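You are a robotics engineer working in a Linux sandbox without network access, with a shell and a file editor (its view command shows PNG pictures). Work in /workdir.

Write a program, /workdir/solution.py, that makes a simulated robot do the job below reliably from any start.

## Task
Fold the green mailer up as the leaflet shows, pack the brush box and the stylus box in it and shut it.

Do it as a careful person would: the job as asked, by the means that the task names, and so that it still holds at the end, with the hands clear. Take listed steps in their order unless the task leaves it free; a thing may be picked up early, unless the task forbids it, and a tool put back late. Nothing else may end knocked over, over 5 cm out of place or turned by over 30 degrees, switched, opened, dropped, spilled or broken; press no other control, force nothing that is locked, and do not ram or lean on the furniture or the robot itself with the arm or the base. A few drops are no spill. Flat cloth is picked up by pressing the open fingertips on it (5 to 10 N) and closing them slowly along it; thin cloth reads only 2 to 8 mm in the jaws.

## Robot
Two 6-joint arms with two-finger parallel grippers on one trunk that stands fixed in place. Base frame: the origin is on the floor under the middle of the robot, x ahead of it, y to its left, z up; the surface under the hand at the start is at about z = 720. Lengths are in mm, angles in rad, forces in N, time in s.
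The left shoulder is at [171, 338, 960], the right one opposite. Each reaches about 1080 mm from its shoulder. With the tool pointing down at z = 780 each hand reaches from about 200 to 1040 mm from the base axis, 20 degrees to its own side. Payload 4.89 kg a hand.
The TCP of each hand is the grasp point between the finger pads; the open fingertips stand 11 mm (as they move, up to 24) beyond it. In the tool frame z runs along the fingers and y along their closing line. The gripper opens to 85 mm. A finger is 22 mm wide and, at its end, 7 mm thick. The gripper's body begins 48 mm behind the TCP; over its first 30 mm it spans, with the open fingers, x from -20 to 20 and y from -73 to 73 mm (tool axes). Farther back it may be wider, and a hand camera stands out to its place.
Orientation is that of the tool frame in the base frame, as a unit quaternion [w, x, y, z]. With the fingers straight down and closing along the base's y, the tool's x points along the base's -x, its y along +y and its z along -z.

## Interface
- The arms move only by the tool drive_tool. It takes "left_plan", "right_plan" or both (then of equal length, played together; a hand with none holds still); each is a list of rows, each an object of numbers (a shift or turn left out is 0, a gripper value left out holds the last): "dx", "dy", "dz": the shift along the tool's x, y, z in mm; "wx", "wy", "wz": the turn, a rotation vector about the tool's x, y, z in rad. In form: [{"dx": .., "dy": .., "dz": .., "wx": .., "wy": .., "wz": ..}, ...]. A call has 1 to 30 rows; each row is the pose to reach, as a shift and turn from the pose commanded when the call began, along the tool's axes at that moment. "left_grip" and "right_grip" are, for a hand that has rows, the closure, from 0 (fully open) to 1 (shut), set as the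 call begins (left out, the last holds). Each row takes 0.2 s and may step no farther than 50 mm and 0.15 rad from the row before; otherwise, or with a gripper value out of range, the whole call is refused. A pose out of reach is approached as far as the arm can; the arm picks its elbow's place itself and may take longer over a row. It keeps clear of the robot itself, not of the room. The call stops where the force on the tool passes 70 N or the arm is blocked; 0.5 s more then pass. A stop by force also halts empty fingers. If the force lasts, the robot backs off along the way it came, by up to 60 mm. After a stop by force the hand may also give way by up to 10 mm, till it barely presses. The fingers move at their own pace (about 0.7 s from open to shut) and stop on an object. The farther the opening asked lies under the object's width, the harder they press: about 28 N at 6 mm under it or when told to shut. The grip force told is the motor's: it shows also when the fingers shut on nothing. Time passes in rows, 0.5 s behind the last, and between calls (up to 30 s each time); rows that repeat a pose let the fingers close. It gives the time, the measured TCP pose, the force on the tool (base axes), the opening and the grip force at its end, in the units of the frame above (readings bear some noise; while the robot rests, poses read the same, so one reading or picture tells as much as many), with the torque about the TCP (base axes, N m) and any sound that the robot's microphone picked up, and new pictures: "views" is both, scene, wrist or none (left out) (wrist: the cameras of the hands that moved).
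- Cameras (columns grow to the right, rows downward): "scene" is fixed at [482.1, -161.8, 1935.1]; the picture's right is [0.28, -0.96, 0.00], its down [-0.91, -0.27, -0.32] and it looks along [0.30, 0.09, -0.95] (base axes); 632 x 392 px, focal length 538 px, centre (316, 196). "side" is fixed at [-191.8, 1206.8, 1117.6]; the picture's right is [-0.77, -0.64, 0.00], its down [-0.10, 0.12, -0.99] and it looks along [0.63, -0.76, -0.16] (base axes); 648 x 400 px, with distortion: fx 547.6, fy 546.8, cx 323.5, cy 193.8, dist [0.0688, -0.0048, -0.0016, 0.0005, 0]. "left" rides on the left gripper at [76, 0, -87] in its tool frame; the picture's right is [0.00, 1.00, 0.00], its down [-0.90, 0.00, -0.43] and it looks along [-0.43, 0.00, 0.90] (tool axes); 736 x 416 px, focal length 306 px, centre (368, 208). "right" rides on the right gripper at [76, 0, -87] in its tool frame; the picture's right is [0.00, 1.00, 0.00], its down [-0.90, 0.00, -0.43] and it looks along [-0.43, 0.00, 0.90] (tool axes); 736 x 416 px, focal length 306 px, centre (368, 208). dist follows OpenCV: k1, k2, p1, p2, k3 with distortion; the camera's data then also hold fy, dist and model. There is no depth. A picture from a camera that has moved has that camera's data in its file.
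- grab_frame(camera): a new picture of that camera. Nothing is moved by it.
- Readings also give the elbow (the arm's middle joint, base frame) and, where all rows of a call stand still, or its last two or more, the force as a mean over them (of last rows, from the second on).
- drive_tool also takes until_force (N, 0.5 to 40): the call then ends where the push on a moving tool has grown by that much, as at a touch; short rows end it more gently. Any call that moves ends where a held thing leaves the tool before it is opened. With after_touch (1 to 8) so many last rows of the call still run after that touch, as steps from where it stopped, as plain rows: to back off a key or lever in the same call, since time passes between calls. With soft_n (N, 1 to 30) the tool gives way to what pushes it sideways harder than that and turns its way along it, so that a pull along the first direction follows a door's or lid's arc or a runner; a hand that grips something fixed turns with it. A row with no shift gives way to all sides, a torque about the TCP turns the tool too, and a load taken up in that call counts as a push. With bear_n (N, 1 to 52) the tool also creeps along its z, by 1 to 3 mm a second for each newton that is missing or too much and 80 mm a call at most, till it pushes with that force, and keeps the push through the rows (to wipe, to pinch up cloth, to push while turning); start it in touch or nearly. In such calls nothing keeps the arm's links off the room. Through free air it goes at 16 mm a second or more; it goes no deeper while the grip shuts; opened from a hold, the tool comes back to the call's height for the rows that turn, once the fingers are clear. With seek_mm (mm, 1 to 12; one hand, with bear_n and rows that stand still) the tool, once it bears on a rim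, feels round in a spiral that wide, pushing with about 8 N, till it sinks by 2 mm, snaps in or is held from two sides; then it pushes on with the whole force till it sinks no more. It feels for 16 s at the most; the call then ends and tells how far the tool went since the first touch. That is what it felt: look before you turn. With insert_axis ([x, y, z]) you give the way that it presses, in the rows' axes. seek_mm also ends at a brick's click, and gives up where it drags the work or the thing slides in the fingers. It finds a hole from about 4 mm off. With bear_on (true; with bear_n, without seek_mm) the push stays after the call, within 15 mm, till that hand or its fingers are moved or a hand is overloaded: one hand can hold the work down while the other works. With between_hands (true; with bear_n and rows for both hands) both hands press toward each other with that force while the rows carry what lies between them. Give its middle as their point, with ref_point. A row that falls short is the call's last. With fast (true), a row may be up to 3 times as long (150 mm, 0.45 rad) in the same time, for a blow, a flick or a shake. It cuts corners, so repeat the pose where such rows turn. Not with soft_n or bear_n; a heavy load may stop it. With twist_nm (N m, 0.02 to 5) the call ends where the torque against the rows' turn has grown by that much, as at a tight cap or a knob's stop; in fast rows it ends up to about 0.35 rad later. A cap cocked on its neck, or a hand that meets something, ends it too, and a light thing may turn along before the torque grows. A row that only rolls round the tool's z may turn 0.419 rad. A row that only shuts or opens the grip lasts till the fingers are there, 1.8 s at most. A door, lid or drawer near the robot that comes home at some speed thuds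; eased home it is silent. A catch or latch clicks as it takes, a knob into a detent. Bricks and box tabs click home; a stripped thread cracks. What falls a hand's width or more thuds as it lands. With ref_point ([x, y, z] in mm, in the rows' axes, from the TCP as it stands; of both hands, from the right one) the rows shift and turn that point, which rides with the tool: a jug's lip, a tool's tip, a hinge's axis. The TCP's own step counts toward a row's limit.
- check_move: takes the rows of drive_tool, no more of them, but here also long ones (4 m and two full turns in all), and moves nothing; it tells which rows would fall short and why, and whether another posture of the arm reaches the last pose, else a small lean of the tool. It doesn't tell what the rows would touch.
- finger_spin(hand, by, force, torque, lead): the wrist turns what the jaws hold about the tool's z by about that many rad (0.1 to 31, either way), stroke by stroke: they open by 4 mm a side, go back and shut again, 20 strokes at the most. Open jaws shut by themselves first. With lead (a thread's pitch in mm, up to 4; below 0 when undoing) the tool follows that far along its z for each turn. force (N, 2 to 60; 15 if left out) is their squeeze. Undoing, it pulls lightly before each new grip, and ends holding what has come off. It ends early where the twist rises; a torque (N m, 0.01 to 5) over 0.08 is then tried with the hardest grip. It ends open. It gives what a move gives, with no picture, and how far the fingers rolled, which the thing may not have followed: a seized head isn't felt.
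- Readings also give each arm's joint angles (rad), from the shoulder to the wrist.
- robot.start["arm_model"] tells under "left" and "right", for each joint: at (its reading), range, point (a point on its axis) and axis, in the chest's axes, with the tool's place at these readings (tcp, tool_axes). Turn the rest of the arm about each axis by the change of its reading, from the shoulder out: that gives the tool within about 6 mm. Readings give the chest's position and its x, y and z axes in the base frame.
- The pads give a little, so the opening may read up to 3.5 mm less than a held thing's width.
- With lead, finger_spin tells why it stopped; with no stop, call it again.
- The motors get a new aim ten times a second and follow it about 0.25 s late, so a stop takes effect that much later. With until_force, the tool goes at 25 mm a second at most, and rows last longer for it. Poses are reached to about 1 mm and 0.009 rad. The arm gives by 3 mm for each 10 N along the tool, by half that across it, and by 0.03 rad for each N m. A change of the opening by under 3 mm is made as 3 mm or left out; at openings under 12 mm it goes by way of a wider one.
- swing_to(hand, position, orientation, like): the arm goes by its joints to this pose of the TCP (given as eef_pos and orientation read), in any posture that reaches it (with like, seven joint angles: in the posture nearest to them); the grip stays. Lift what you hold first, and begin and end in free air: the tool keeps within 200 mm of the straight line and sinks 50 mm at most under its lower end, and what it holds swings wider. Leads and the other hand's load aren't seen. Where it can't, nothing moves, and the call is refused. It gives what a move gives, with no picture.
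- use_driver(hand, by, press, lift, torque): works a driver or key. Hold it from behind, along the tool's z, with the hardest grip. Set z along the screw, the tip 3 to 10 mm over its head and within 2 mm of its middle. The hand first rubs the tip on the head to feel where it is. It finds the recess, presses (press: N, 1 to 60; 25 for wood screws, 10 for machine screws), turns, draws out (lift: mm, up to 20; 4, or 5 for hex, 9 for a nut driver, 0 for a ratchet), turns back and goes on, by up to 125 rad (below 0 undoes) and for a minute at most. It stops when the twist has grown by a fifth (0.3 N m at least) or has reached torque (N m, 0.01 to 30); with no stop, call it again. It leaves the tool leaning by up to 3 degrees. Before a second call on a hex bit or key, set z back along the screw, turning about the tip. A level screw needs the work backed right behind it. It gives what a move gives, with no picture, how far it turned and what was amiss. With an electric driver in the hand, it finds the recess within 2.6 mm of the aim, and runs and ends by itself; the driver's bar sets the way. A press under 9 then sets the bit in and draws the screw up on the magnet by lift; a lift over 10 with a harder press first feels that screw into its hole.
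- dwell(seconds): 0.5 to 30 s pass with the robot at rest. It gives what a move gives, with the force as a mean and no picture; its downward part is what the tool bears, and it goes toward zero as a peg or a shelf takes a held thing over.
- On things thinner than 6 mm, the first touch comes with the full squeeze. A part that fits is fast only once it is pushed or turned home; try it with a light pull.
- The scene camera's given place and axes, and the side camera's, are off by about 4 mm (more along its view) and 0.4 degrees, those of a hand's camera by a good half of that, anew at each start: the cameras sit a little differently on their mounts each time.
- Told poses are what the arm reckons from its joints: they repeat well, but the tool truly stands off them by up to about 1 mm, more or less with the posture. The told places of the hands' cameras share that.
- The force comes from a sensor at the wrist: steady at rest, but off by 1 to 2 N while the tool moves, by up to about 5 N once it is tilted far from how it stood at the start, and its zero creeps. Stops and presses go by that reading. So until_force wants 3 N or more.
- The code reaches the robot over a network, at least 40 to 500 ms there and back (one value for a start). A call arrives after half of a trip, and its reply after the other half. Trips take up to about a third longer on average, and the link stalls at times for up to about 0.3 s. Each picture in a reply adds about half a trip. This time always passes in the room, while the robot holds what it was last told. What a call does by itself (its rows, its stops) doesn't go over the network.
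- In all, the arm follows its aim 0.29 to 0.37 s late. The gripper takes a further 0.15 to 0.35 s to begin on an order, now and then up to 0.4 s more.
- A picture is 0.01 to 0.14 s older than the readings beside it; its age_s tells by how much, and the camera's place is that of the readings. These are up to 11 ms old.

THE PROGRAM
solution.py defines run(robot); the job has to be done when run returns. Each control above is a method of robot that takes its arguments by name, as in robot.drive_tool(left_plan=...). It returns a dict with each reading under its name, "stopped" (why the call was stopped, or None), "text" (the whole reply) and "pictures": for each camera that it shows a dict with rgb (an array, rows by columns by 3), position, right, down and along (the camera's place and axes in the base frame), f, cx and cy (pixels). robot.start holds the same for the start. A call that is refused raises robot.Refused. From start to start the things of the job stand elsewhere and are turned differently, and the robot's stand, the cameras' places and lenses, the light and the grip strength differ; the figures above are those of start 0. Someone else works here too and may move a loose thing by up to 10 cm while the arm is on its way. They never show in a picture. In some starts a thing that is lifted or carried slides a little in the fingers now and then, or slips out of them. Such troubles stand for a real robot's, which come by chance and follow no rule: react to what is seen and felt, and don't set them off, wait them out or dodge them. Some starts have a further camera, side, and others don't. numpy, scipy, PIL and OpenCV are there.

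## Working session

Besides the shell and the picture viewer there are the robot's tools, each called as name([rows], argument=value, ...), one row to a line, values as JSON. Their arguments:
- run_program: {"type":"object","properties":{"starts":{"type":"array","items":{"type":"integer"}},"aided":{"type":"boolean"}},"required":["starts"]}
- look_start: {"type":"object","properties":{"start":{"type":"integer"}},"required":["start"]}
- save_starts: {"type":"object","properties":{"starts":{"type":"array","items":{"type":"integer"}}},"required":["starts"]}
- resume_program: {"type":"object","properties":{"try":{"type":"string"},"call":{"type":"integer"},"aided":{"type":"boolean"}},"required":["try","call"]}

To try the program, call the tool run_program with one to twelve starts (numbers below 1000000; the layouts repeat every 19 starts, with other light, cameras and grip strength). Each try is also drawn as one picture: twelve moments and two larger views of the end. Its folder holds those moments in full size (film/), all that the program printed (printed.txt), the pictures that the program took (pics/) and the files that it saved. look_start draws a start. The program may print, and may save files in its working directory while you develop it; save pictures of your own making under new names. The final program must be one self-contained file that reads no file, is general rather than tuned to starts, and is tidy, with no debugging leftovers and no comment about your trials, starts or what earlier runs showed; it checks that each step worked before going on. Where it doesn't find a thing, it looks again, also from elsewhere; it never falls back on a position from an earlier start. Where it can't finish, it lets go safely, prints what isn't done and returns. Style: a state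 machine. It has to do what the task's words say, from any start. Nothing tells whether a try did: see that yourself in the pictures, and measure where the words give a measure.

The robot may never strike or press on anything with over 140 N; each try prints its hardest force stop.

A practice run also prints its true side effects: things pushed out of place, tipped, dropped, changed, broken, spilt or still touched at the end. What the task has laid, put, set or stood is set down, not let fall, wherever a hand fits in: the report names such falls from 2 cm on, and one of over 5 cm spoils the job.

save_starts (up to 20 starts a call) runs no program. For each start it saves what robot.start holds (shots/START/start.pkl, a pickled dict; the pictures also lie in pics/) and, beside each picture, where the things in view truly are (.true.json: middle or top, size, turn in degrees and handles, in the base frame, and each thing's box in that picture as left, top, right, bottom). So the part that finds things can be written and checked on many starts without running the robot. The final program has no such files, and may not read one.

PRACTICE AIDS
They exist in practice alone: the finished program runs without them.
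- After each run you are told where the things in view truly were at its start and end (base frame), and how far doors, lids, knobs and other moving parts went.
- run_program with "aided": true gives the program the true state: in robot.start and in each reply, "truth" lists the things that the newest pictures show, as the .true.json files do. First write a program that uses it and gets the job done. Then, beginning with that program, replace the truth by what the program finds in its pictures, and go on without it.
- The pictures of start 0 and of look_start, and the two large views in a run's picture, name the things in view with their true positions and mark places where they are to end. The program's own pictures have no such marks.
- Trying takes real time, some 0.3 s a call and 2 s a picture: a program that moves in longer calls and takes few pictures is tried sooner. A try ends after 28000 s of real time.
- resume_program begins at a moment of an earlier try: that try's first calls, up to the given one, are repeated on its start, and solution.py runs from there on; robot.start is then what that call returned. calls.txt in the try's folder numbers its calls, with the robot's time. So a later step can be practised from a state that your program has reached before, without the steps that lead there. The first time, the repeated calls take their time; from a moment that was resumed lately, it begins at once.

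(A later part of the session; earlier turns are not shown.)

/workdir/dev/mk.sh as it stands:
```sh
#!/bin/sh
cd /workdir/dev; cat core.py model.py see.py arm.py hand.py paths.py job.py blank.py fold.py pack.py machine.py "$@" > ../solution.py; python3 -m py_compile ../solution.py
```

resume_program(try="052_start45", call=230, aided=true)

```text
start 45: the program ran to its end; ended at 934 s after 77 calls; force stops 0; side effects: post brush was dropped, not set down; brush box was let fall 7 cm into its place; picture: runs/068_start45/film.png
truly, at the start (base frame, mm): green mailer middle [826.0, -2.0, 721.0], turned 91.0 degrees; brush box middle [947.0, -244.0, 729.0], turned 63.0 degrees; green mailer inside top [822.0, -2.0, 723.0], turned 91.0 degrees; stylus box middle [931.0, 276.0, 729.0], turned -68.0 degrees; green mailer left lid wing middle [667.0, -102.0, 721.0], turned to 0.0 degrees (shut 90.0, open 0.0); green mailer right lid wing middle [665.0, 94.0, 721.0], turned to 0.0 degrees (shut 90.0, open 0.0); green mailer right back ear middle [745.0, 105.0, 721.0], turned to 0.0 degrees (shut 90.0, open 0.0); green mailer right inner wall middle [823.0, 180.0, 721.0], turned to -0.0 degrees (shut 90.0, open 0.0); green mailer left back ear middle [748.0, -110.0, 721.0], turned to 0.0 degrees (shut 90.0, open 0.0); green mailer right wall top middle [824.0, 148.0, 721.0], turned to -0.0 degrees (shut 90.0, open 0.0); green mailer right outer wall middle [824.0, 116.0, 721.0], turned to -0.0 degrees (shut 90.0, open 0.0); green mailer tuck flap middle [591.0, -5.0, 721.0], turned to -0.0 degrees (shut 90.0, open 0.0); green mailer lid middle [666.0, -4.0, 721.0], turned to -0.0 degrees (shut 90.0, open 0.0); green mailer left inner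 wall middle [828.0, -183.0, 721.0], turned to -0.0 degrees (shut 90.0, open 0.0); green mailer left wall top middle [827.0, -152.0, 721.0], turned to -0.0 degrees (shut 90.0, open 0.0); green mailer left outer wall middle [827.0, -119.0, 721.0], turned to -0.0 degrees (shut 90.0, open 0.0)
truly, at the end (base frame, mm): green mailer middle [672.0, -20.0, 721.0], turned -57.0 degrees; brush box middle [698.0, -7.0, 732.0], turned 123.0 degrees; green mailer inside top [675.0, -18.0, 723.0], turned -57.0 degrees; stylus box middle [654.0, -24.0, 732.0], turned -60.0 degrees; green mailer back wall middle [715.0, 8.0, 751.0], turned to 90.2 degrees (shut 90.0, open 0.0); green mailer lid middle [688.0, -10.0, 817.0], turned to 40.4 degrees (shut 90.0, open 0.0); green mailer right lid wing middle [716.0, -85.0, 804.0], turned to 87.2 degrees (shut 90.0, open 0.0); green mailer left lid wing middle [632.0, 47.0, 804.0], turned to 87.2 degrees (shut 90.0, open 0.0); green mailer right wall top middle [718.0, -92.0, 779.0], turned to 92.6 degrees (shut 90.0, open 0.0); green mailer left wall top middle [626.0, 51.0, 779.0], turned to 91.2 degrees (shut 90.0, open 0.0); green mailer left inner wall middle [628.0, 48.0, 751.0], turned to 88.1 degrees (shut 90.0, open 0.0); green mailer right inner wall middle [716.0, -89.0, 751.0], turned to 86.6 degrees (shut 90.0, open 0.0); green mailer right outer wall middle [720.0, -95.0, 751.0], turned to 89.5 degrees (shut 90.0, open 0.0); green mailer left outer wall middle [624.0, 54.0, 751.0], turned to 89.5 degrees (shut 90.0, open 0.0); green mailer front wall middle [629.0, -48.0, 750.0], turned to 90.0 degrees (shut 90.0, open 0.0); green mailer tuck flap middle [640.0, -41.0, 847.0], turned to 67.0 degrees (shut 90.0, open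 0.0)
truly, parts that move: green mailer left lid wing turns from 90 (shut) to 0 (open) degrees: 0 at the start, -0.5 to 93.2 on the way, 87.2 at the end; green mailer right lid wing turns from 90 (shut) to 0 (open) degrees: 0 at the start, 0 to 92.2 on the way, 87.2 at the end; green mailer right back ear turns from 90 (shut) to 0 (open) degrees: 0 at the start, 0 to 89.4 on the way, 89.4 at the end; green mailer right inner wall turns from 90 (shut) to 0 (open) degrees: -0 at the start, -0 to 86.6 on the way, 86.6 at the end; green mailer left back ear turns from 90 (shut) to 0 (open) degrees: 0 at the start, 0 to 89.4 on the way, 89.4 at the end; green mailer right wall top turns from 90 (shut) to 0 (open) degrees: -0 at the start, -0 to 94.8 on the way, 92.6 at the end; green mailer right outer wall turns from 90 (shut) to 0 (open) degrees: -0 at the start, -0 to 89.5 on the way, 89.5 at the end; green mailer tuck flap turns from 90 (shut) to 0 (open) degrees: -0 at the start, -0.1 to 115.4 on the way, 67 at the end
[241] pack the brush box: simulated slip
t934 fmax11 repeats: {'place the blank': 2, 'lift the front wall': 4, 'pack the brush box': 2}
```

resume_program(try="052_start44", call=206, aided=true)

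```text
start 44: the program ran to its end; ended at 827 s after 81 calls; force stops 0; side effects: post stylus was dropped, not set down; stylus box was let fall 8 cm into its place; picture: runs/069_start44/film.png
truly, at the start (base frame, mm): green mailer middle [827.0, 71.0, 721.0], turned 106.0 degrees; brush box middle [919.0, -265.0, 729.0], turned -69.0 degrees; green mailer inside top [823.0, 70.0, 723.0], turned 106.0 degrees; stylus box middle [931.0, 275.0, 729.0], turned -87.0 degrees; green mailer left lid wing middle [699.0, -66.0, 721.0], turned to 0.0 degrees (shut 90.0, open 0.0); green mailer right inner wall middle [778.0, 246.0, 721.0], turned to -0.0 degrees (shut 90.0, open 0.0); green mailer right lid wing middle [647.0, 123.0, 721.0], turned to 0.0 degrees (shut 90.0, open 0.0); green mailer right back ear middle [722.0, 154.0, 721.0], turned to 0.0 degrees (shut 90.0, open 0.0); green mailer right wall top middle [787.0, 216.0, 721.0], turned to -0.0 degrees (shut 90.0, open 0.0); green mailer tuck flap middle [601.0, 8.0, 721.0], turned to -0.0 degrees (shut 90.0, open 0.0); green mailer right outer wall middle [795.0, 185.0, 721.0], turned to -0.0 degrees (shut 90.0, open 0.0); green mailer left back ear middle [779.0, -53.0, 721.0], turned to 0.0 degrees (shut 90.0, open 0.0); green mailer lid middle [673.0, 28.0, 721.0], turned to -0.0 degrees (shut 90.0, open 0.0); green mailer right front ear middle [874.0, 196.0, 721.0], turned to -0.0 degrees (shut 90.0, open 0.0); green mailer left inner wall middle [876.0, -103.0, 721.0], turned to -0.0 degrees (shut 90.0, open 0.0); green mailer back wall middle [749.0, 50.0, 721.0], turned to -0.0 degrees (shut 90.0, open 0.0)
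truly, at the end (base frame, mm): green mailer middle [689.0, -19.0, 721.0], turned -60.0 degrees; brush box middle [713.0, -6.0, 732.0], turned 120.0 degrees; green mailer inside top [693.0, -17.0, 723.0], turned -60.0 degrees; stylus box middle [660.0, -3.0, 732.0], turned -64.0 degrees; green mailer back wall middle [734.0, 7.0, 751.0], turned to 90.2 degrees (shut 90.0, open 0.0); green mailer lid middle [705.0, -9.0, 817.0], turned to 40.9 degrees (shut 90.0, open 0.0); green mailer right back ear middle [757.0, -77.0, 749.0], turned to 89.4 degrees (shut 90.0, open 0.0); green mailer left lid wing middle [652.0, 50.0, 803.0], turned to 87.3 degrees (shut 90.0, open 0.0); green mailer right lid wing middle [731.0, -85.0, 803.0], turned to 87.3 degrees (shut 90.0, open 0.0); green mailer left wall top middle [646.0, 55.0, 779.0], turned to 93.8 degrees (shut 90.0, open 0.0); green mailer right wall top middle [732.0, -92.0, 779.0], turned to 94.3 degrees (shut 90.0, open 0.0); green mailer left inner wall middle [648.0, 51.0, 751.0], turned to 85.4 degrees (shut 90.0, open 0.0); green mailer right inner wall middle [731.0, -89.0, 751.0], turned to 85.0 degrees (shut 90.0, open 0.0); green mailer left outer wall middle [644.0, 58.0, 751.0], turned to 89.5 degrees (shut 90.0, open 0.0); green mailer right outer wall middle [734.0, -95.0, 751.0], turned to 89.5 degrees (shut 90.0, open 0.0); green mailer front wall middle [645.0, -45.0, 750.0], turned to 90.0 degrees (shut 90.0, open 0.0)
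truly, parts that move: green mailer left lid wing turns from 90 (shut) to 0 (open) degrees: 0 at the start, -0.3 to 92.3 on the way, 87.3 at the end; green mailer right inner wall turns from 90 (shut) to 0 (open) degrees: -0 at the start, -0 to 85 on the way, 85 at the end; green mailer right lid wing turns from 90 (shut) to 0 (open) degrees: 0 at the start, 0 to 92 on the way, 87.3 at the end; green mailer right back ear turns from 90 (shut) to 0 (open) degrees: 0 at the start, 0 to 89.5 on the way, 89.4 at the end; green mailer right wall top turns from 90 (shut) to 0 (open) degrees: -0 at the start, -0 to 94.8 on the way, 94.3 at the end; green mailer tuck flap turns from 90 (shut) to 0 (open) degrees: -0 at the start, -0 to 115.2 on the way, 67.1 at the end; green mailer right outer wall turns from 90 (shut) to 0 (open) degrees: -0 at the start, -0 to 89.6 on the way, 89.5 at the end; green mailer left back ear turns from 90 (shut) to 0 (open) degrees: 0 at the start, 0 to 89.4 on the way, 89.4 at the end
[245] pack the stylus box: simulated slip
t827 fmax14 repeats: {'place the blank': 2, 'pack the stylus box': 2}
```

```bash
cd /workdir/dev && ./mk.sh && wc -l ../solution.py && grep -n -i "truth\|open(\|pickle\|debug\|HOOK\|trial\|#.*start\|print(" ../solution.py; cat arm.py blank.py; python3 -m pyflakes ../solution.py 2>&1 | head
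```

```text
1753 ../solution.py
353:        trial = {**state, **dict(zip(names, values))}
354:        panels = placed_panels(trial)
355:        return np.concatenate([np.einsum("ni,ni->n", project(corrected(v, trial), edge_places(panels, m["chosen"], m["faces"])) - m["pixels"], m["normals"])
399:        trials = [state] + [{**state, **dict.fromkeys(names.split("+"), float(a))} for a in np.arange(low, high + 1, 5)]
400:        state = max(trials, key=lambda trial: likeness(views, trial) + 4 * (trial is trials[0]))
1728:            print("while letting go:", trouble)
1744:            print("not done:", "; ".join(names[index:]))
1751:                print("%s: %s" % (state.name, trouble))
1753:    print("the mailer is folded, packed and shut")


# ---------------------------------------------------------------- the arms

def tip_length(gap):
    """How far the fingertips stand beyond the TCP."""
    return 24.2 - 0.92 * (57.15 - math.sqrt(57.15 ** 2 - (gap / 2 - 5) ** 2))


def gripper_parts(gap):
    """The gripper as the corners of convex parts, in the tool frame."""
    tip, pad = tip_length(gap), gap / 2
    knuckle = (63 + 10 * gap / 85, -66 - 24 * gap / 85)

    def block(x, corners, x0=0.0):
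        return np.array([(x0 + s * x, y, z) for s in (-1, 1) for y, z in corners], float)

    def drum(radius, near, far):
        return np.array([(radius * math.cos(a), radius * math.sin(a), z) for a in np.arange(16) * math.pi / 8 for z in (near, far)])

    finger = [block(11, [(pad, tip), (pad + 6.5, tip), (pad + 6.5, tip - 38), (pad, tip - 38)]),
              block(8.5, [(pad + 6, tip - 7.5), (pad + 12.5, tip - 7.5), (pad + 13, tip - 40), (pad + 6, tip - 40)]),
              block(13.5, [(pad + 1, tip - 38), (pad + 14, tip - 38), (pad + 30, tip - 53), (pad + 25, tip - 62), (pad + 1, tip - 52)]),
              block(7, [(pad + 18, tip - 50), (pad + 30, tip - 50), knuckle, (40, -95), (25, -80)]),
              block(20, [(pad + 2, tip - 44), (pad + 14, tip - 48), (20, -90), (6, -85)])]
    return finger + [p * (1, -1, 1) for p in finger] + [
        block(16, [(-28, -49), (28, -49), (43, -85), (38, -106), (-38, -106), (-43, -85)]),
        drum(38, -103, -200), drum(52, -195, -295),
        block(12, [(-18, -84), (18, -84), (18, -124), (-18, -124)], -47),
        block(19, [(-16, -85), (16, -85), (16, -118), (-16, -118)], 82),
        block(17, [(-8, -103), (8, -103), (8, -128), (-8, -128)], 52)]


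class Arm:
    """One arm's kinematics."""

    def __init__(self, model, chest):
        self.at, self.range = np.array(model["at"]), np.array(model["range"])
        self.joints = [i for i, axis in enumerate(model["axis"]) if any(axis)]
        self.axes, self.points = np.array(model["axis"]), np.array(model["point"]) + chest
        self.tool = pose(np.array(model["tcp"]) + chest, np.array(model["tool_axes"]).T)

    def forward(self, q):
        t, axes, points = np.eye(4), [], []
        for i in self.joints:
            axes.append(t[:3, :3] @ self.axes[i])
            points.append(apply(t, self.points[i]))
            t = t @ turn(self.axes[i], math.degrees(q[i] - self.at[i]), self.points[i])
        return t @ self.tool, np.array(axes), np.array(points)

    def reaches(self, goal):
        """Whether the tool can stand at a pose, rolled as it may be, with the elbow still bent."""
        q = self.at.copy()
        for _ in range(40):
            t, axes, points = self.forward(q)
            miss = np.r_[(goal - t)[:3, 3] / 300, (goal - t)[:3, 2]]
            if np.linalg.norm(miss) < 2e-3:
                return q[3] > 0.3
            slopes = np.vstack([np.cross(axes, t[:3, 3] - points).T / 300, np.cross(axes, t[:3, 2]).T])
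            change = np.linalg.solve(slopes.T @ slopes + 1e-3 * np.eye(6), slopes.T @ miss)
            q[self.joints] += change * min(1.0, 0.4 / abs(change).max())
            q = np.clip(q, *self.range.T)
        return False


# ---------------------------------------------------------------- the flat blank

CAGE_CORNER, CAGE_RANGE = (144.0, 59.3), 70.0
ROLL_LIMIT = -4.0


def overhang(yaw):
    """How far the blank reaches from its origin toward the robot."""
    return -min(apply(turn(UP, yaw), outline(name))[:, 0].min() for name in PANELS)


class Placing(Bench):
    """Finds the things, and slides the blank to where both hands can work on it."""

    def survey(self, attempt):
        """Lifts both hands to a place from which they see the table; each attempt has its own."""
        x, y = ((560, 300), (700, 220), (480, 420))[attempt % 3]
        goals = {h: tip_at((x, -y * s, TABLE + 300), stance(180 - 25 * s)) for h, s in SIDES.items()}
        self.travel(**{h: [self.lifted(h, 260), goals[h]] for h in HANDS}, rest=2, views="both")

    def find_mailer(self, attempt):
        if attempt:
            self.survey(attempt - 1)
        views = self.views("scene", *(HANDS if attempt else ()))
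        match, rough = search_mailer(views, self.box, np.arange(-180, 180, 4))
        if match > 0.6 and on_table((rough["x"], rough["y"])):
            self.box = self.measure(views, rough, {}, 10.0)[0]
            self.lane = 0.75 * self.box["y"] + 0.25 * WORK_PLACE[1]
            self.work_place = WORK_PLACE + (np.clip(self.box["x"] - 853, 0.0, 22.0), 0.0)
            self.facts.add("found")

    def find_items(self, attempt, items=(BRUSH, STYLUS)):
        if attempt:
            self.survey(attempt - 1)
        for camera in ("scene", *HANDS):
            missing = [item for item in items if item not in self.items]
            for view in self.views(*[camera] * bool(missing)):
                self.items.update({i: place for i in missing if (place := self.spot(view, i)) is not None})

    def spot(self, view, item, base=0.0):
        return find_item(corrected(view, self.box), item, self.box["z"] + base)

    def in_place(self):
        off, turned = self.off_from(self.work_place)
        return len(self.level) == 2 and off < 12 and turned < 4

    def route(self, swing):
        """The blank's frames while it is turned by that much.

        It is drawn near, away from the things behind it, and leaves the lane in which it lay only at the end of the turn."""
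        def frame(yaw):
            x, y = self.work_place
            aside = np.interp(abs(wrap(WORK_YAW - yaw)), (0, 35), (y, self.lane))
            return shift(x + overhang(yaw) - overhang(WORK_YAW), aside) @ turn(UP, yaw)
        frames = [frame(yaw) for yaw in sweep(self.box["yaw"], self.box["yaw"] + swing, 6)]
        return [blend(floor_pose(dict(self.box, z=0.0)), frames[0], s) for s in np.linspace(0, 1, 5)] + frames[1:]

    def in_the_way(self, item, place):
        """Whether an item there would be swept along by the blank, or lie where the fingers have to work."""
        spine = [(*(place[:2] + s * (item.size[0] - item.size[1]) / 2 * heading(place[2])[:2]), 0) for s in (-1, 0, 1)]
        gaps = [gap_to_blank(apply(np.linalg.inv(f), spine)) - item.size[1] / 2 for f in self.route(wrap(WORK_YAW - self.box["yaw"]))]
        return min(gaps) < 0 or gaps[-1] < 40

    def cage_pose(self, hand, frame, corner, play, height):
        """Shut fingers in a corner between a side flap and an ear."""
        x, y, _ = apply(frame, (*(np.add(CAGE_CORNER, play) * corner), 0))
        camera, z = bearing(corner[0] * frame[:3, 0]), self.level.get(hand, TABLE) + height
        if hand == "right":
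            camera = min(wrap(camera, OUTWARD[hand]), ROLL_LIMIT)
        return self.within_reach(hand, lambda lean, toward: standing(x, y, z, stance(camera, lean, toward)))

    def cage_plan(self):
        """The opposite corners to push the blank by, and how far they let it turn."""
        rest, options = wrap(WORK_YAW - self.box["yaw"]), []
        for corner in ((1, 1), (1, -1), (-1, 1), (-1, -1)):
            off = wrap(self.box["yaw"] + bearing(np.multiply(CAGE_CORNER, corner)) - 90)
            if abs(off) <= CAGE_RANGE:
                swing = float(np.clip(rest, -CAGE_RANGE - off, CAGE_RANGE - off))
                options.append((abs(swing) - 0.01 * (swing == rest) * max(abs(off), abs(off + swing)), corner, swing))
        _, corner, swing = max(options)
        return {"left": corner, "right": (-corner[0], -corner[1])}, swing

    def feel_table(self, hand):
        if not self.move(**{hand: raised(self.aim[hand], -16)}, step=1.5, until_force=3):
            raise Trouble("the table was not felt")
        t = self.measured(hand)
        return tip_of(t)[2] - sag(t)

    def place_blank(self, attempt):
        """Cages the blank between the fingers of both hands, by two opposite corners, and slides it."""
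        corners, _ = self.cage_plan()
        for height in (110, 45):
            before = self.floor()
            self.travel(**{h: [self.lifted(h, height), self.cage_pose(h, before, corners[h], 8, height)] for h in HANDS},
                        left_grip=1, right_grip=1, rest=1, views="wrist")
            self.look(slack=10.0)
            if np.linalg.norm((self.floor() - before)[:3, 3]) > 30 or self.cage_plan()[0] != corners:
                return
        frame, swing = self.floor(), self.cage_plan()[1]
        self.move(**{h: self.cage_pose(h, frame, corners[h], 8, 8) for h in HANDS})
        if len(self.level) < 2:
            levels = {h: self.feel_table(h) for h in HANDS}
            if abs(levels["left"] - levels["right"]) > 2.2:
                raise Trouble("a finger came down on the card")
            self.level = levels
        frames = self.route(swing)
        self.move(**{h: [self.cage_pose(h, frame, corners[h], *p) for p in ((8, 0), (8, -1.8), (1.5, -1.8))] for h in HANDS}, step=5)
        ways = {h: np.array([self.cage_pose(h, f, corners[h], 1.5, -1.8) for f in frames]) for h in HANDS}
        self.move(**ways, step=14, rest=1)
        frame = frames[np.argmin(sum(np.linalg.norm((ways[h] - self.aim[h])[:, :3, 3], axis=1) for h in HANDS))]
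        self.box.update(x=frame[0, 3], y=frame[1, 3], yaw=bearing(frame[:3, 0]))
        self.move(**{h: [self.cage_pose(h, frame, corners[h], *p) for p in ((4, 3), (8, 110))] for h in HANDS}, rest=1, views="wrist")
        self.look(slack=10.0)

    def calibrate(self, attempt):
        """Sees the blank from several sides, which tells how each hand's camera sits on its mount."""
        views = []
        for stands in (((-100, -70, 250), (110, 130, 40)), ((-140, 20, 180), (140, 20, 0)), ((-60, 150, 100), (60, -110, -80))):
            self.go(**{h: tip_at((x, y, 120), stance(camera)) for h, (x, y, camera) in zip(HANDS, stands)}, rest=2, views="wrist")
            views += self.views(*HANDS)
        free = dict(x=15.0, y=15.0, yaw=7.0)
        free.update({(h, i): 1.5 if i < 3 else 0.2 for h in HANDS for i in range(6)})
        state, tally = fit(views, dict(self.box, z=float(np.mean(list(self.level.values())))), free, (10, 6, 4, 3, 2, 2, 1.5))
        self.leave(left=[], right=[])
        if agreement(tally) > 0.4:
            self.box = state
            self.facts.add("calibrated")
        self.look()
python3.13: No module named pyflakes
```

```bash
cd /workdir/dev && cat see.py; python3 dry.py 0 q | tail -8
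```

```text
# ---------------------------------------------------------------- seeing

def project(view, points):
    d = np.asarray(points, float) - view["position"]
    depth = np.maximum(d @ view["along"], 1.0)
    return np.stack([view["cx"] - 0.5 + view["f"] * (d @ view["right"]) / depth,
                     view["cy"] - 0.5 + view["f"] * (d @ view["down"]) / depth], -1)


def sample(image, pixels):
    """The image at a table of pixel places; not a number outside of it."""
    return cv2.remap(image.astype(np.float32), pixels.astype(np.float32), None, cv2.INTER_LINEAR, borderValue=(np.nan,) * 4)


def channels(rgb):
    r, g, b = np.moveaxis(cv2.GaussianBlur(rgb.astype(np.float32), (0, 0), 0.7), -1, 0)
    return r, g, b, r + g + b + 20


def greenness(rgb):
    """Two maps: about 1 on the green card and 0 on wood and cut edges; 1 on the card, -1 on wood and 0 on other things."""
    r, g, b, total = channels(rgb)
    hue = (g - r) / total
    card = (hue > 0.04) & ((g - b) / total > 0.04)
    wood = (hue < -0.035) & ((r - b) / total > 0.11)
    high = np.median(hue[card]) if card.sum() > 200 else 0.15
    low = np.median(hue[wood]) if wood.sum() > 200 else -0.12
    level = np.clip((hue - low) / (high - low), 0, 1.1)
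    level = np.where((g - b) / total < 0.015, np.minimum(level, 0.4), level)
    return level, (level > 0.6).astype(np.float32) - (wood & (level < 0.4))


def edge_samples(spacing=5.0):
    """Points along every panel's outline: panel, place, outward normal, whether the card is cut there."""
    rows = []
    for index, name in enumerate(PANELS):
        flat = np.array(PANELS[name][3], float)
        others = [np.array(p[3], np.float32) for n, p in PANELS.items() if n != name]
        sense = np.sign(cv2.contourArea(flat.astype(np.float32), True))
        for a, b in zip(flat, np.roll(flat, -1, 0)):
            length = np.linalg.norm(b - a)
            normal = sense * np.array([b[1] - a[1], a[0] - b[0]]) / length
            count = max(1, round(length / spacing))
            for s in (np.arange(count) + 0.5) / count:
                p = a + s * (b - a)
                cut = all(cv2.pointPolygonTest(o, tuple(p + 0.7 * normal), False) < 0 for o in others)
                rows.append([index, *p, *normal, cut])
    rows = np.array(rows)
    return rows[:, 0].astype(int), rows[:, 1:3], rows[:, 3:5], rows[:, 5] > 0


def panel_masks():
    masks = []
    for name in PANELS:
        mask = np.zeros((1200, 1200), np.uint8)
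        cv2.fillPoly(mask, [np.round(outline(name)[:, :2] * 2 + 600).astype(np.int32)], 1)
        masks.append(mask > 0)
    return masks


EDGE_PANEL, EDGE_POINT, EDGE_NORMAL, EDGE_CUT = edge_samples()
PANEL_MASKS = panel_masks()


def gap_to_blank(points):
    """How near the nearest of some points, in the mailer's frame, comes to the flat blank."""
    return -max(cv2.pointPolygonTest(np.float32(p[3]), (x, y), True) for p in PANELS.values() for x, y, _ in points)


def floor_pose(state):
    return shift(state["x"], state["y"], state["z"]) @ turn(UP, state["yaw"])


def placed_panels(state):
    floor = floor_pose(state)
    return np.array([floor @ t for t in panel_poses(state).values()])


def first_hit(panels, eye, points, skip=None):
    """How far before each point (mm) the line of sight first meets a panel; -inf where it meets none."""
    rays = points - eye
    length = np.linalg.norm(rays, axis=1)
    ahead = np.full(len(points), -np.inf)
    for index, (t, mask) in enumerate(zip(panels, PANEL_MASKS)):
        origin, way = (eye - t[:3, 3]) @ t[:3, :3], rays @ t[:3, :3]
        s = (MID - origin[2]) / np.where(abs(way[:, 2]) < 1e-6, 1e-6, way[:, 2])
        cell = np.clip((origin[:2] + s[:, None] * way[:, :2]) * 2 + 600.5, 0, 1199).astype(int)
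        hit = mask[cell[:, 1], cell[:, 0]] & (s > 0)
        if skip is not None:
            hit &= skip != index
        ahead = np.where(hit, np.maximum(ahead, (1 - s) * length), ahead)
    return ahead


def corrected(view, state):
    """The view with its camera's mounting error, as far as the state knows it, taken out."""
    error = np.array([state.get((view["camera"], i), 0.0) for i in range(6)])
    axes = np.column_stack([view["right"], view["down"], view["along"]])
    turned = axes @ Rotation.from_rotvec(np.radians(error[3:])).as_matrix()
    return dict(view, position=view["position"] + axes @ error[:3], **dict(zip(("right", "down", "along"), turned.T)))


def edge_places(panels, chosen, faces):
    t = panels[EDGE_PANEL[chosen]]
    return np.einsum("nij,nj->ni", t[:, :3, :3], np.column_stack([EDGE_POINT[chosen], faces])) + t[:, :3, 3]


def match_edges(view, state, reach):
    """Pairs the model's edges that should show in a view with the nearest drop of green, within reach mm."""
    view, panels = corrected(view, state), placed_panels(state)
    t, eye = panels[EDGE_PANEL], view["position"]
    faces = np.where(np.einsum("ni,ni->n", eye - t[:, :3, 3], t[:, :3, 2]) > MID, CARD, 0.0)
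    points = edge_places(panels, slice(None), faces)
    outward = np.einsum("nij,nj->ni", t[:, :3, :2], EDGE_NORMAL)
    pixels = project(view, points)
    along = project(view, points + np.cross(t[:, :3, 2], outward)) - pixels
    out = project(view, points + outward) - pixels
    normals = along[:, ::-1] * (1, -1) / (np.linalg.norm(along, axis=1, keepdims=True) + 1e-9)
    normals *= np.sign(np.einsum("ni,ni->n", normals, out))[:, None]
    scale = view["f"] / np.maximum((points - eye) @ view["along"], 1.0)
    beyond = points + (normals[:, :1] * view["right"] + normals[:, 1:] * view["down"]) * (1.5 + 2 / scale[:, None])
    rim = np.einsum("ni,ni->n", project(view, edge_places(panels, slice(None), CARD - faces)) - pixels, normals)
    shows = (first_hit(panels, eye, beyond) == -np.inf) | (EDGE_CUT & (rim > 1.6))
    shows &= first_hit(panels, eye, points - outward, EDGE_PANEL) < 2.0
    shows &= first_hit(panels, eye, beyond, EDGE_PANEL) < 3.0
    shows &= np.einsum("ni,ni->n", out, normals) > 0.12 * scale
    shows &= np.isfinite(sample(view["green"], pixels[None])[0])
    chosen = np.flatnonzero(shows)
    if not len(chosen):
        return None
    pixels, normals, scale = pixels[chosen], normals[chosen], scale[chosen]
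    limit = np.maximum(reach * scale, 2.0)
    steps = np.arange(-math.ceil(min(limit.max(), 40)) - 2, math.ceil(min(limit.max(), 40)) + 2.1, 0.5)
    profile = sample(view["green"], pixels[:, None] + steps[None, :, None] * normals[:, None])
    drop = np.nan_to_num(profile[:, :-4] - profile[:, 4:]) * (np.nan_to_num(np.fmax(profile[:, :-4], np.roll(profile, 2, 1)[:, :-4])) > 0.7)
    steps = steps[2:-2]
    best = np.argmax(drop * np.clip(1.3 - 0.6 * (steps / limit[:, None]) ** 2, 0, 1) * (abs(steps) <= limit[:, None]), 1)
    near = np.clip(best[:, None] + np.arange(-2, 3), 0, len(steps) - 1)
    weights = np.maximum(np.take_along_axis(drop, near, 1), 1e-3) ** 3
    offset = (steps[near] * weights).sum(1) / weights.sum(1)
    found = weights[:, 2] > 0.16 ** 3
    return dict(expected=chosen, chosen=chosen[found], faces=faces[chosen][found], normals=normals[found],
                pixels=(pixels + offset[:, None] * normals)[found], scale=scale[found])


def fit(views, state, free, reaches=(10, 6, 4, 2.5, 2, 2)):
    """Moves the free values (name -> how far each may be off) till the model's edges lie on those seen.

    Returns the new state and, for each panel, how many of its edge points should show and how many agree."""
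    state, names = dict(state), list(free)
    start = np.array([state.get(n, 0.0) for n in names])
    spread = np.array([free[n] for n in names], float)

    def misses(values, pairs):
        trial = {**state, **dict(zip(names, values))}
        panels = placed_panels(trial)
        return np.concatenate([np.einsum("ni,ni->n", project(corrected(v, trial), edge_places(panels, m["chosen"], m["faces"])) - m["pixels"], m["normals"])
                               for v, m in pairs] + [np.zeros(0)])

    values = start.copy()
    for reach in reaches:
        pairs = [(v, m) for v in views if (m := match_edges(v, state, reach))]
        scale = np.concatenate([m["scale"] for _, m in pairs] + [np.zeros(0)])
        miss = misses(values, pairs)
        slopes = np.column_stack([(misses(values + 0.05 * e, pairs) - miss) / 0.05 for e in np.eye(len(names))])
        change = np.zeros(len(names))
        for _ in range(4):
            weight = 0.3 / (1 + ((miss + slopes @ change) / np.maximum(0.3 * reach * scale, 0.7)) ** 2)
            change = -np.linalg.solve(slopes.T @ (slopes * weight[:, None]) + np.diag(spread ** -2),
                                      slopes.T @ (miss * weight) + (values - start) * spread ** -2)
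        values += change
        state.update(zip(names, map(float, values)))
    agree = abs(misses(values, pairs)) < np.maximum(1.5 * scale, 1.0)
    expected = np.bincount(np.concatenate([EDGE_PANEL[m["expected"]] for _, m in pairs] + [np.zeros(0, int)]), minlength=len(PANELS))
    agreed = np.bincount(np.concatenate([EDGE_PANEL[m["chosen"]] for _, m in pairs] + [np.zeros(0, int)])[agree], minlength=len(PANELS))
    return state, dict(zip(PANELS, zip(expected.tolist(), agreed.tolist())))


def agreement(tally, names=PANELS):
    return sum(tally[n][1] for n in names) / max(sum(tally[n][0] for n in names), 1)


def likeness(views, state):
    """How well a state explains the views: the green within its silhouette, and the edges found where it has them."""
    panels, total = placed_panels(state), 0.0
    for view in views:
        seen, mask = corrected(view, state), np.zeros(view["green"].shape, np.uint8)
        for t, name in zip(panels, PANELS):
            cv2.fillPoly(mask, [np.clip(project(seen, apply(t, outline(name))) * 8, -1e5, 1e5).astype(np.int32)], 1, shift=3)
        scale = view["f"] / np.linalg.norm(panels[0][:3, 3] - view["position"])
        total += view["evidence"][mask > 0].sum() / scale ** 2 / 100
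        if view["camera"] in HANDS and (pairs := match_edges(view, state, 3)):
            total += 1.5 * len(pairs["chosen"]) - 0.6 * len(pairs["expected"])
    return total


def scan(views, state, ranges):
    """The state with the likeliest angle, out of its whole range, for each of these panels."""
    for names in list(ranges) * min(len(ranges), 2):
        low, high = ranges[names]
        trials = [state] + [{**state, **dict.fromkeys(names.split("+"), float(a))} for a in np.arange(low, high + 1, 5)]
        state = max(trials, key=lambda trial: likeness(views, trial) + 4 * (trial is trials[0]))
    return state


def search_mailer(views, state, yaws):
    """The mailer's rough pose and how well it fits, by trying turns of its silhouette on a plan of the table."""
    cell, x0, y0 = 5.0, 250.0, -650.0
    x, y = np.meshgrid(np.arange(x0, 1350, cell), np.arange(y0, 650, cell))
    plane = np.stack([x, y, np.full_like(x, state["z"] + CARD)], -1)
    plans = [np.nan_to_num(sample(v["evidence"], project(corrected(v, state), plane))) for v in views]
    best = (-1.0, state)
    for yaw in yaws:
        panels, score, area = placed_panels(dict(state, yaw=yaw)), 0.0, 0.0
        for view, plan in zip(views, plans):
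            eye, shape = view["position"], np.zeros((141, 141), np.uint8)
            for t, name in zip(panels, PANELS):
                rays = apply(t, outline(name)) - eye
                shadow = eye + rays * (state["z"] + CARD - eye[2]) / np.minimum(rays[:, 2:], -30)
                cv2.fillPoly(shape, [np.round(((shadow[:, :2] - (state["x"], state["y"])) / cell + 70) * 16).astype(np.int32)], 1, shift=4)
            pattern = (2.0 * shape - cv2.dilate(shape, np.ones((9, 9), np.uint8))).astype(np.float32)
            score = score + cv2.filter2D(plan, -1, pattern, borderType=cv2.BORDER_CONSTANT)
            area = max(area, abs(pattern).sum())
        row, column = np.unravel_index(score.argmax(), score.shape)
        if score[row, column] / area > best[0]:
            best = (float(score[row, column] / area), dict(state, x=x0 + cell * column, y=y0 + cell * row, yaw=float(yaw)))
    return best


def item_mask(rgb, colour):
    r, g, b, total = channels(rgb)
    if colour == "blue":
        core = ((b - r) / total > 0.03) & ((b - g) / total > 0.025)
        return (cv2.dilate(core.astype(np.uint8), np.ones((3, 3), np.uint8)) > 0) & ((b - r) / total > -0.1) & ((b - g) / total > -0.03)
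    return ((r - 2 * g + b) / total > 0.085) & ((r - g) / total > 0.14)


def item_blobs(view, item, base):
    """Outlines of the item's colour, without and with the glare and the print that adjoin it."""
    r, g, b, total = channels(view["rgb"])
    colour = item_mask(view["rgb"], item.colour) & ~view["hidden"]
    pale = (total > 300) & (r > g - 0.03 * total) & ((r - b < 0.085 * total) | (r - 2 * g + b > 0.035 * total))
    distance = cv2.distanceTransform((~colour).astype(np.uint8), cv2.DIST_L2, 3) * (view["position"][2] - base) / view["f"]
    for mask in (colour, colour | pale & (distance < 0.35 * item.size[0]) & ~view["hidden"]):
        mask = cv2.morphologyEx(mask.astype(np.uint8), cv2.MORPH_CLOSE, np.ones((5, 5), np.uint8))
        for contour in cv2.findContours(mask, cv2.RETR_EXTERNAL, cv2.CHAIN_APPROX_NONE)[0]:
            if len(contour) >= 25 and colour[cv2.fillPoly(np.zeros_like(mask), [contour], 1) > 0].mean() > 0.15:
                yield contour


def item_outline(view, size, place, base):
    corners = np.array([(x, y, z) for x in (-0.5, 0.5) for y in (-0.5, 0.5) for z in (0, 1)]) * size
    return cv2.convexHull(project(view, apply(shift(*place[:2], base) @ turn(UP, place[2]), corners)).astype(np.float32))


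def find_item(view, item, base):
    """Where a small box of that colour and size lies flat at that height, as x, y and turn; None if none shows."""
    blind = cv2.dilate(np.pad(view["hidden"][2:-2, 2:-2], 2, constant_values=True).astype(np.uint8), np.ones((5, 5), np.uint8)) > 0
    best = (0.75, None)
    for contour in item_blobs(view, item, base):
        pixels = contour[:, 0].astype(float)
        rays = view["along"] + ((pixels + 0.5 - (view["cx"], view["cy"])) / view["f"]) @ (view["right"], view["down"])
        if rays[:, 2].max() > -0.25:
            continue
        plan = (view["position"] + rays * (base + 0.7 * item.size[2] - view["position"][2]) / rays[:, 2:])[:, :2]
        middle, (a, b), angle = cv2.minAreaRect(plan.astype(np.float32))
        rim = pixels[~blind[contour[:, 0, 1], contour[:, 0, 0]]]
        if not (0.5 < a * b / (item.size[0] * item.size[1]) < 2.2 and on_table(middle) and len(rim) > 0.6 * len(pixels)):
            continue
        rim = rim[::1 + len(rim) // 60]

        def misses(place):
            shape = item_outline(view, item.size, place, base)
            return [cv2.pointPolygonTest(shape, tuple(p), True) - 0.5 for p in rim]
        blob = cv2.convexHull(contour).astype(np.float32)
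        for start in (angle, angle + 90):
            place = least_squares(misses, (*middle, start + 360), loss="soft_l1", diff_step=3e-4, max_nfev=25).x
            shape = item_outline(view, item.size, place, base)
            shared = cv2.intersectConvexConvex(shape, blob)[0]
            match = shared / (cv2.contourArea(shape) + cv2.contourArea(blob) - shared) + 1.5 / math.sqrt(cv2.contourArea(shape))
            if match > best[0]:
                best = (match, place)
    return best[1]


def share_inside(view, item, floor):
    """How much of an item's top shows through the mailer's opening."""
    rim = apply(floor, [(x, y, WALL_H) for x, y in mirrored([(EAR_X, -WALL_Y), (EAR_X, WALL_Y)])])
    opening = cv2.fillConvexPoly(np.zeros(view["hidden"].shape, np.uint8), project(view, rim).astype(np.int32), 1) > 0
    scale = view["f"] / ((apply(floor, (0, 0, item.size[2])) - view["position"]) @ view["along"])
    return (item_mask(view["rgb"], item.colour) & opening).sum() / scale ** 2 / (item.size[0] * item.size[1])


def lid_gape(view, floor):
    """The angle by which a nearly shut lid stands open, from where its green ends in a view from behind."""
    x, z = np.meshgrid(np.arange(-50, 51, 5.0), np.arange(WALL_H - 6, WALL_H + 45, 0.5))
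    green = sample(view["green"], project(view, apply(floor, np.stack([x, np.full_like(x, 3.5 - WALL_Y), z], -1))))
    shown = np.isfinite(green).all(0)
    if shown.sum() < 4:
        raise Trouble("the lid's edge is hidden")
    top = z[::-1, 0][np.argmax(np.median(green[::-1, shown], 1) > 0.55)]
    return math.degrees(math.asin((top - WALL_H) / (TUCK_Y - LID_Y)))


def on_table(place):
    return 400 < place[0] < 1200 and abs(place[1]) < 580
lift the lid call 22 right: forearm end at 832
lift the lid call 26 right: forearm end at 832
lift the lid call 29 right: forearm end at 832
fold the front wall call 48: arms (20, 3, 3, 13)
fold the front wall call 49: arms (25, 3, 3, 0)
the mailer is folded, packed and shut
dry 0 225 calls 749 s
```

```bash
cd /workdir/dev && sed -i 's/\btrials\b/guesses/g; s/\btrial\b/guess/g' see.py && ./mk.sh && grep -n "guess" ../solution.py | head -20 && python3 dry.py 0 q | tail -2 && cp ../solution.py /workdir/tmp/final_v1.py && md5sum ../solution.py
```

```text
353:        guess = {**state, **dict(zip(names, values))}
354:        panels = placed_panels(guess)
355:        return np.concatenate([np.einsum("ni,ni->n", project(corrected(v, guess), edge_places(panels, m["chosen"], m["faces"])) - m["pixels"], m["normals"])
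399:        guesses = [state] + [{**state, **dict.fromkeys(names.split("+"), float(a))} for a in np.arange(low, high + 1, 5)]
400:        state = max(guesses, key=lambda guess: likeness(views, guess) + 4 * (guess is guesses[0]))
1024:        """The state that fits the views best, from a guess at it, and the share of its edges that are seen."""
1033:        doubts gives the whole range for panels that may stand anywhere; rivals are other guesses at the angles."""
1035:        guesses = [self.box] + [{**self.box, **rival} for rival in rivals]
1036:        found = [self.measure(views, guess, dict(doubts), slack) for guess in guesses]
1040:            found += [self.measure(views, search_mailer(wider, guess, yaws)[1], dict(doubts), 10.0) for guess in guesses]
the mailer is folded, packed and shut
dry 0 225 calls 749 s
ceb1def3a2f4a5319d2851815bb2f5b8  ../solution.py
```

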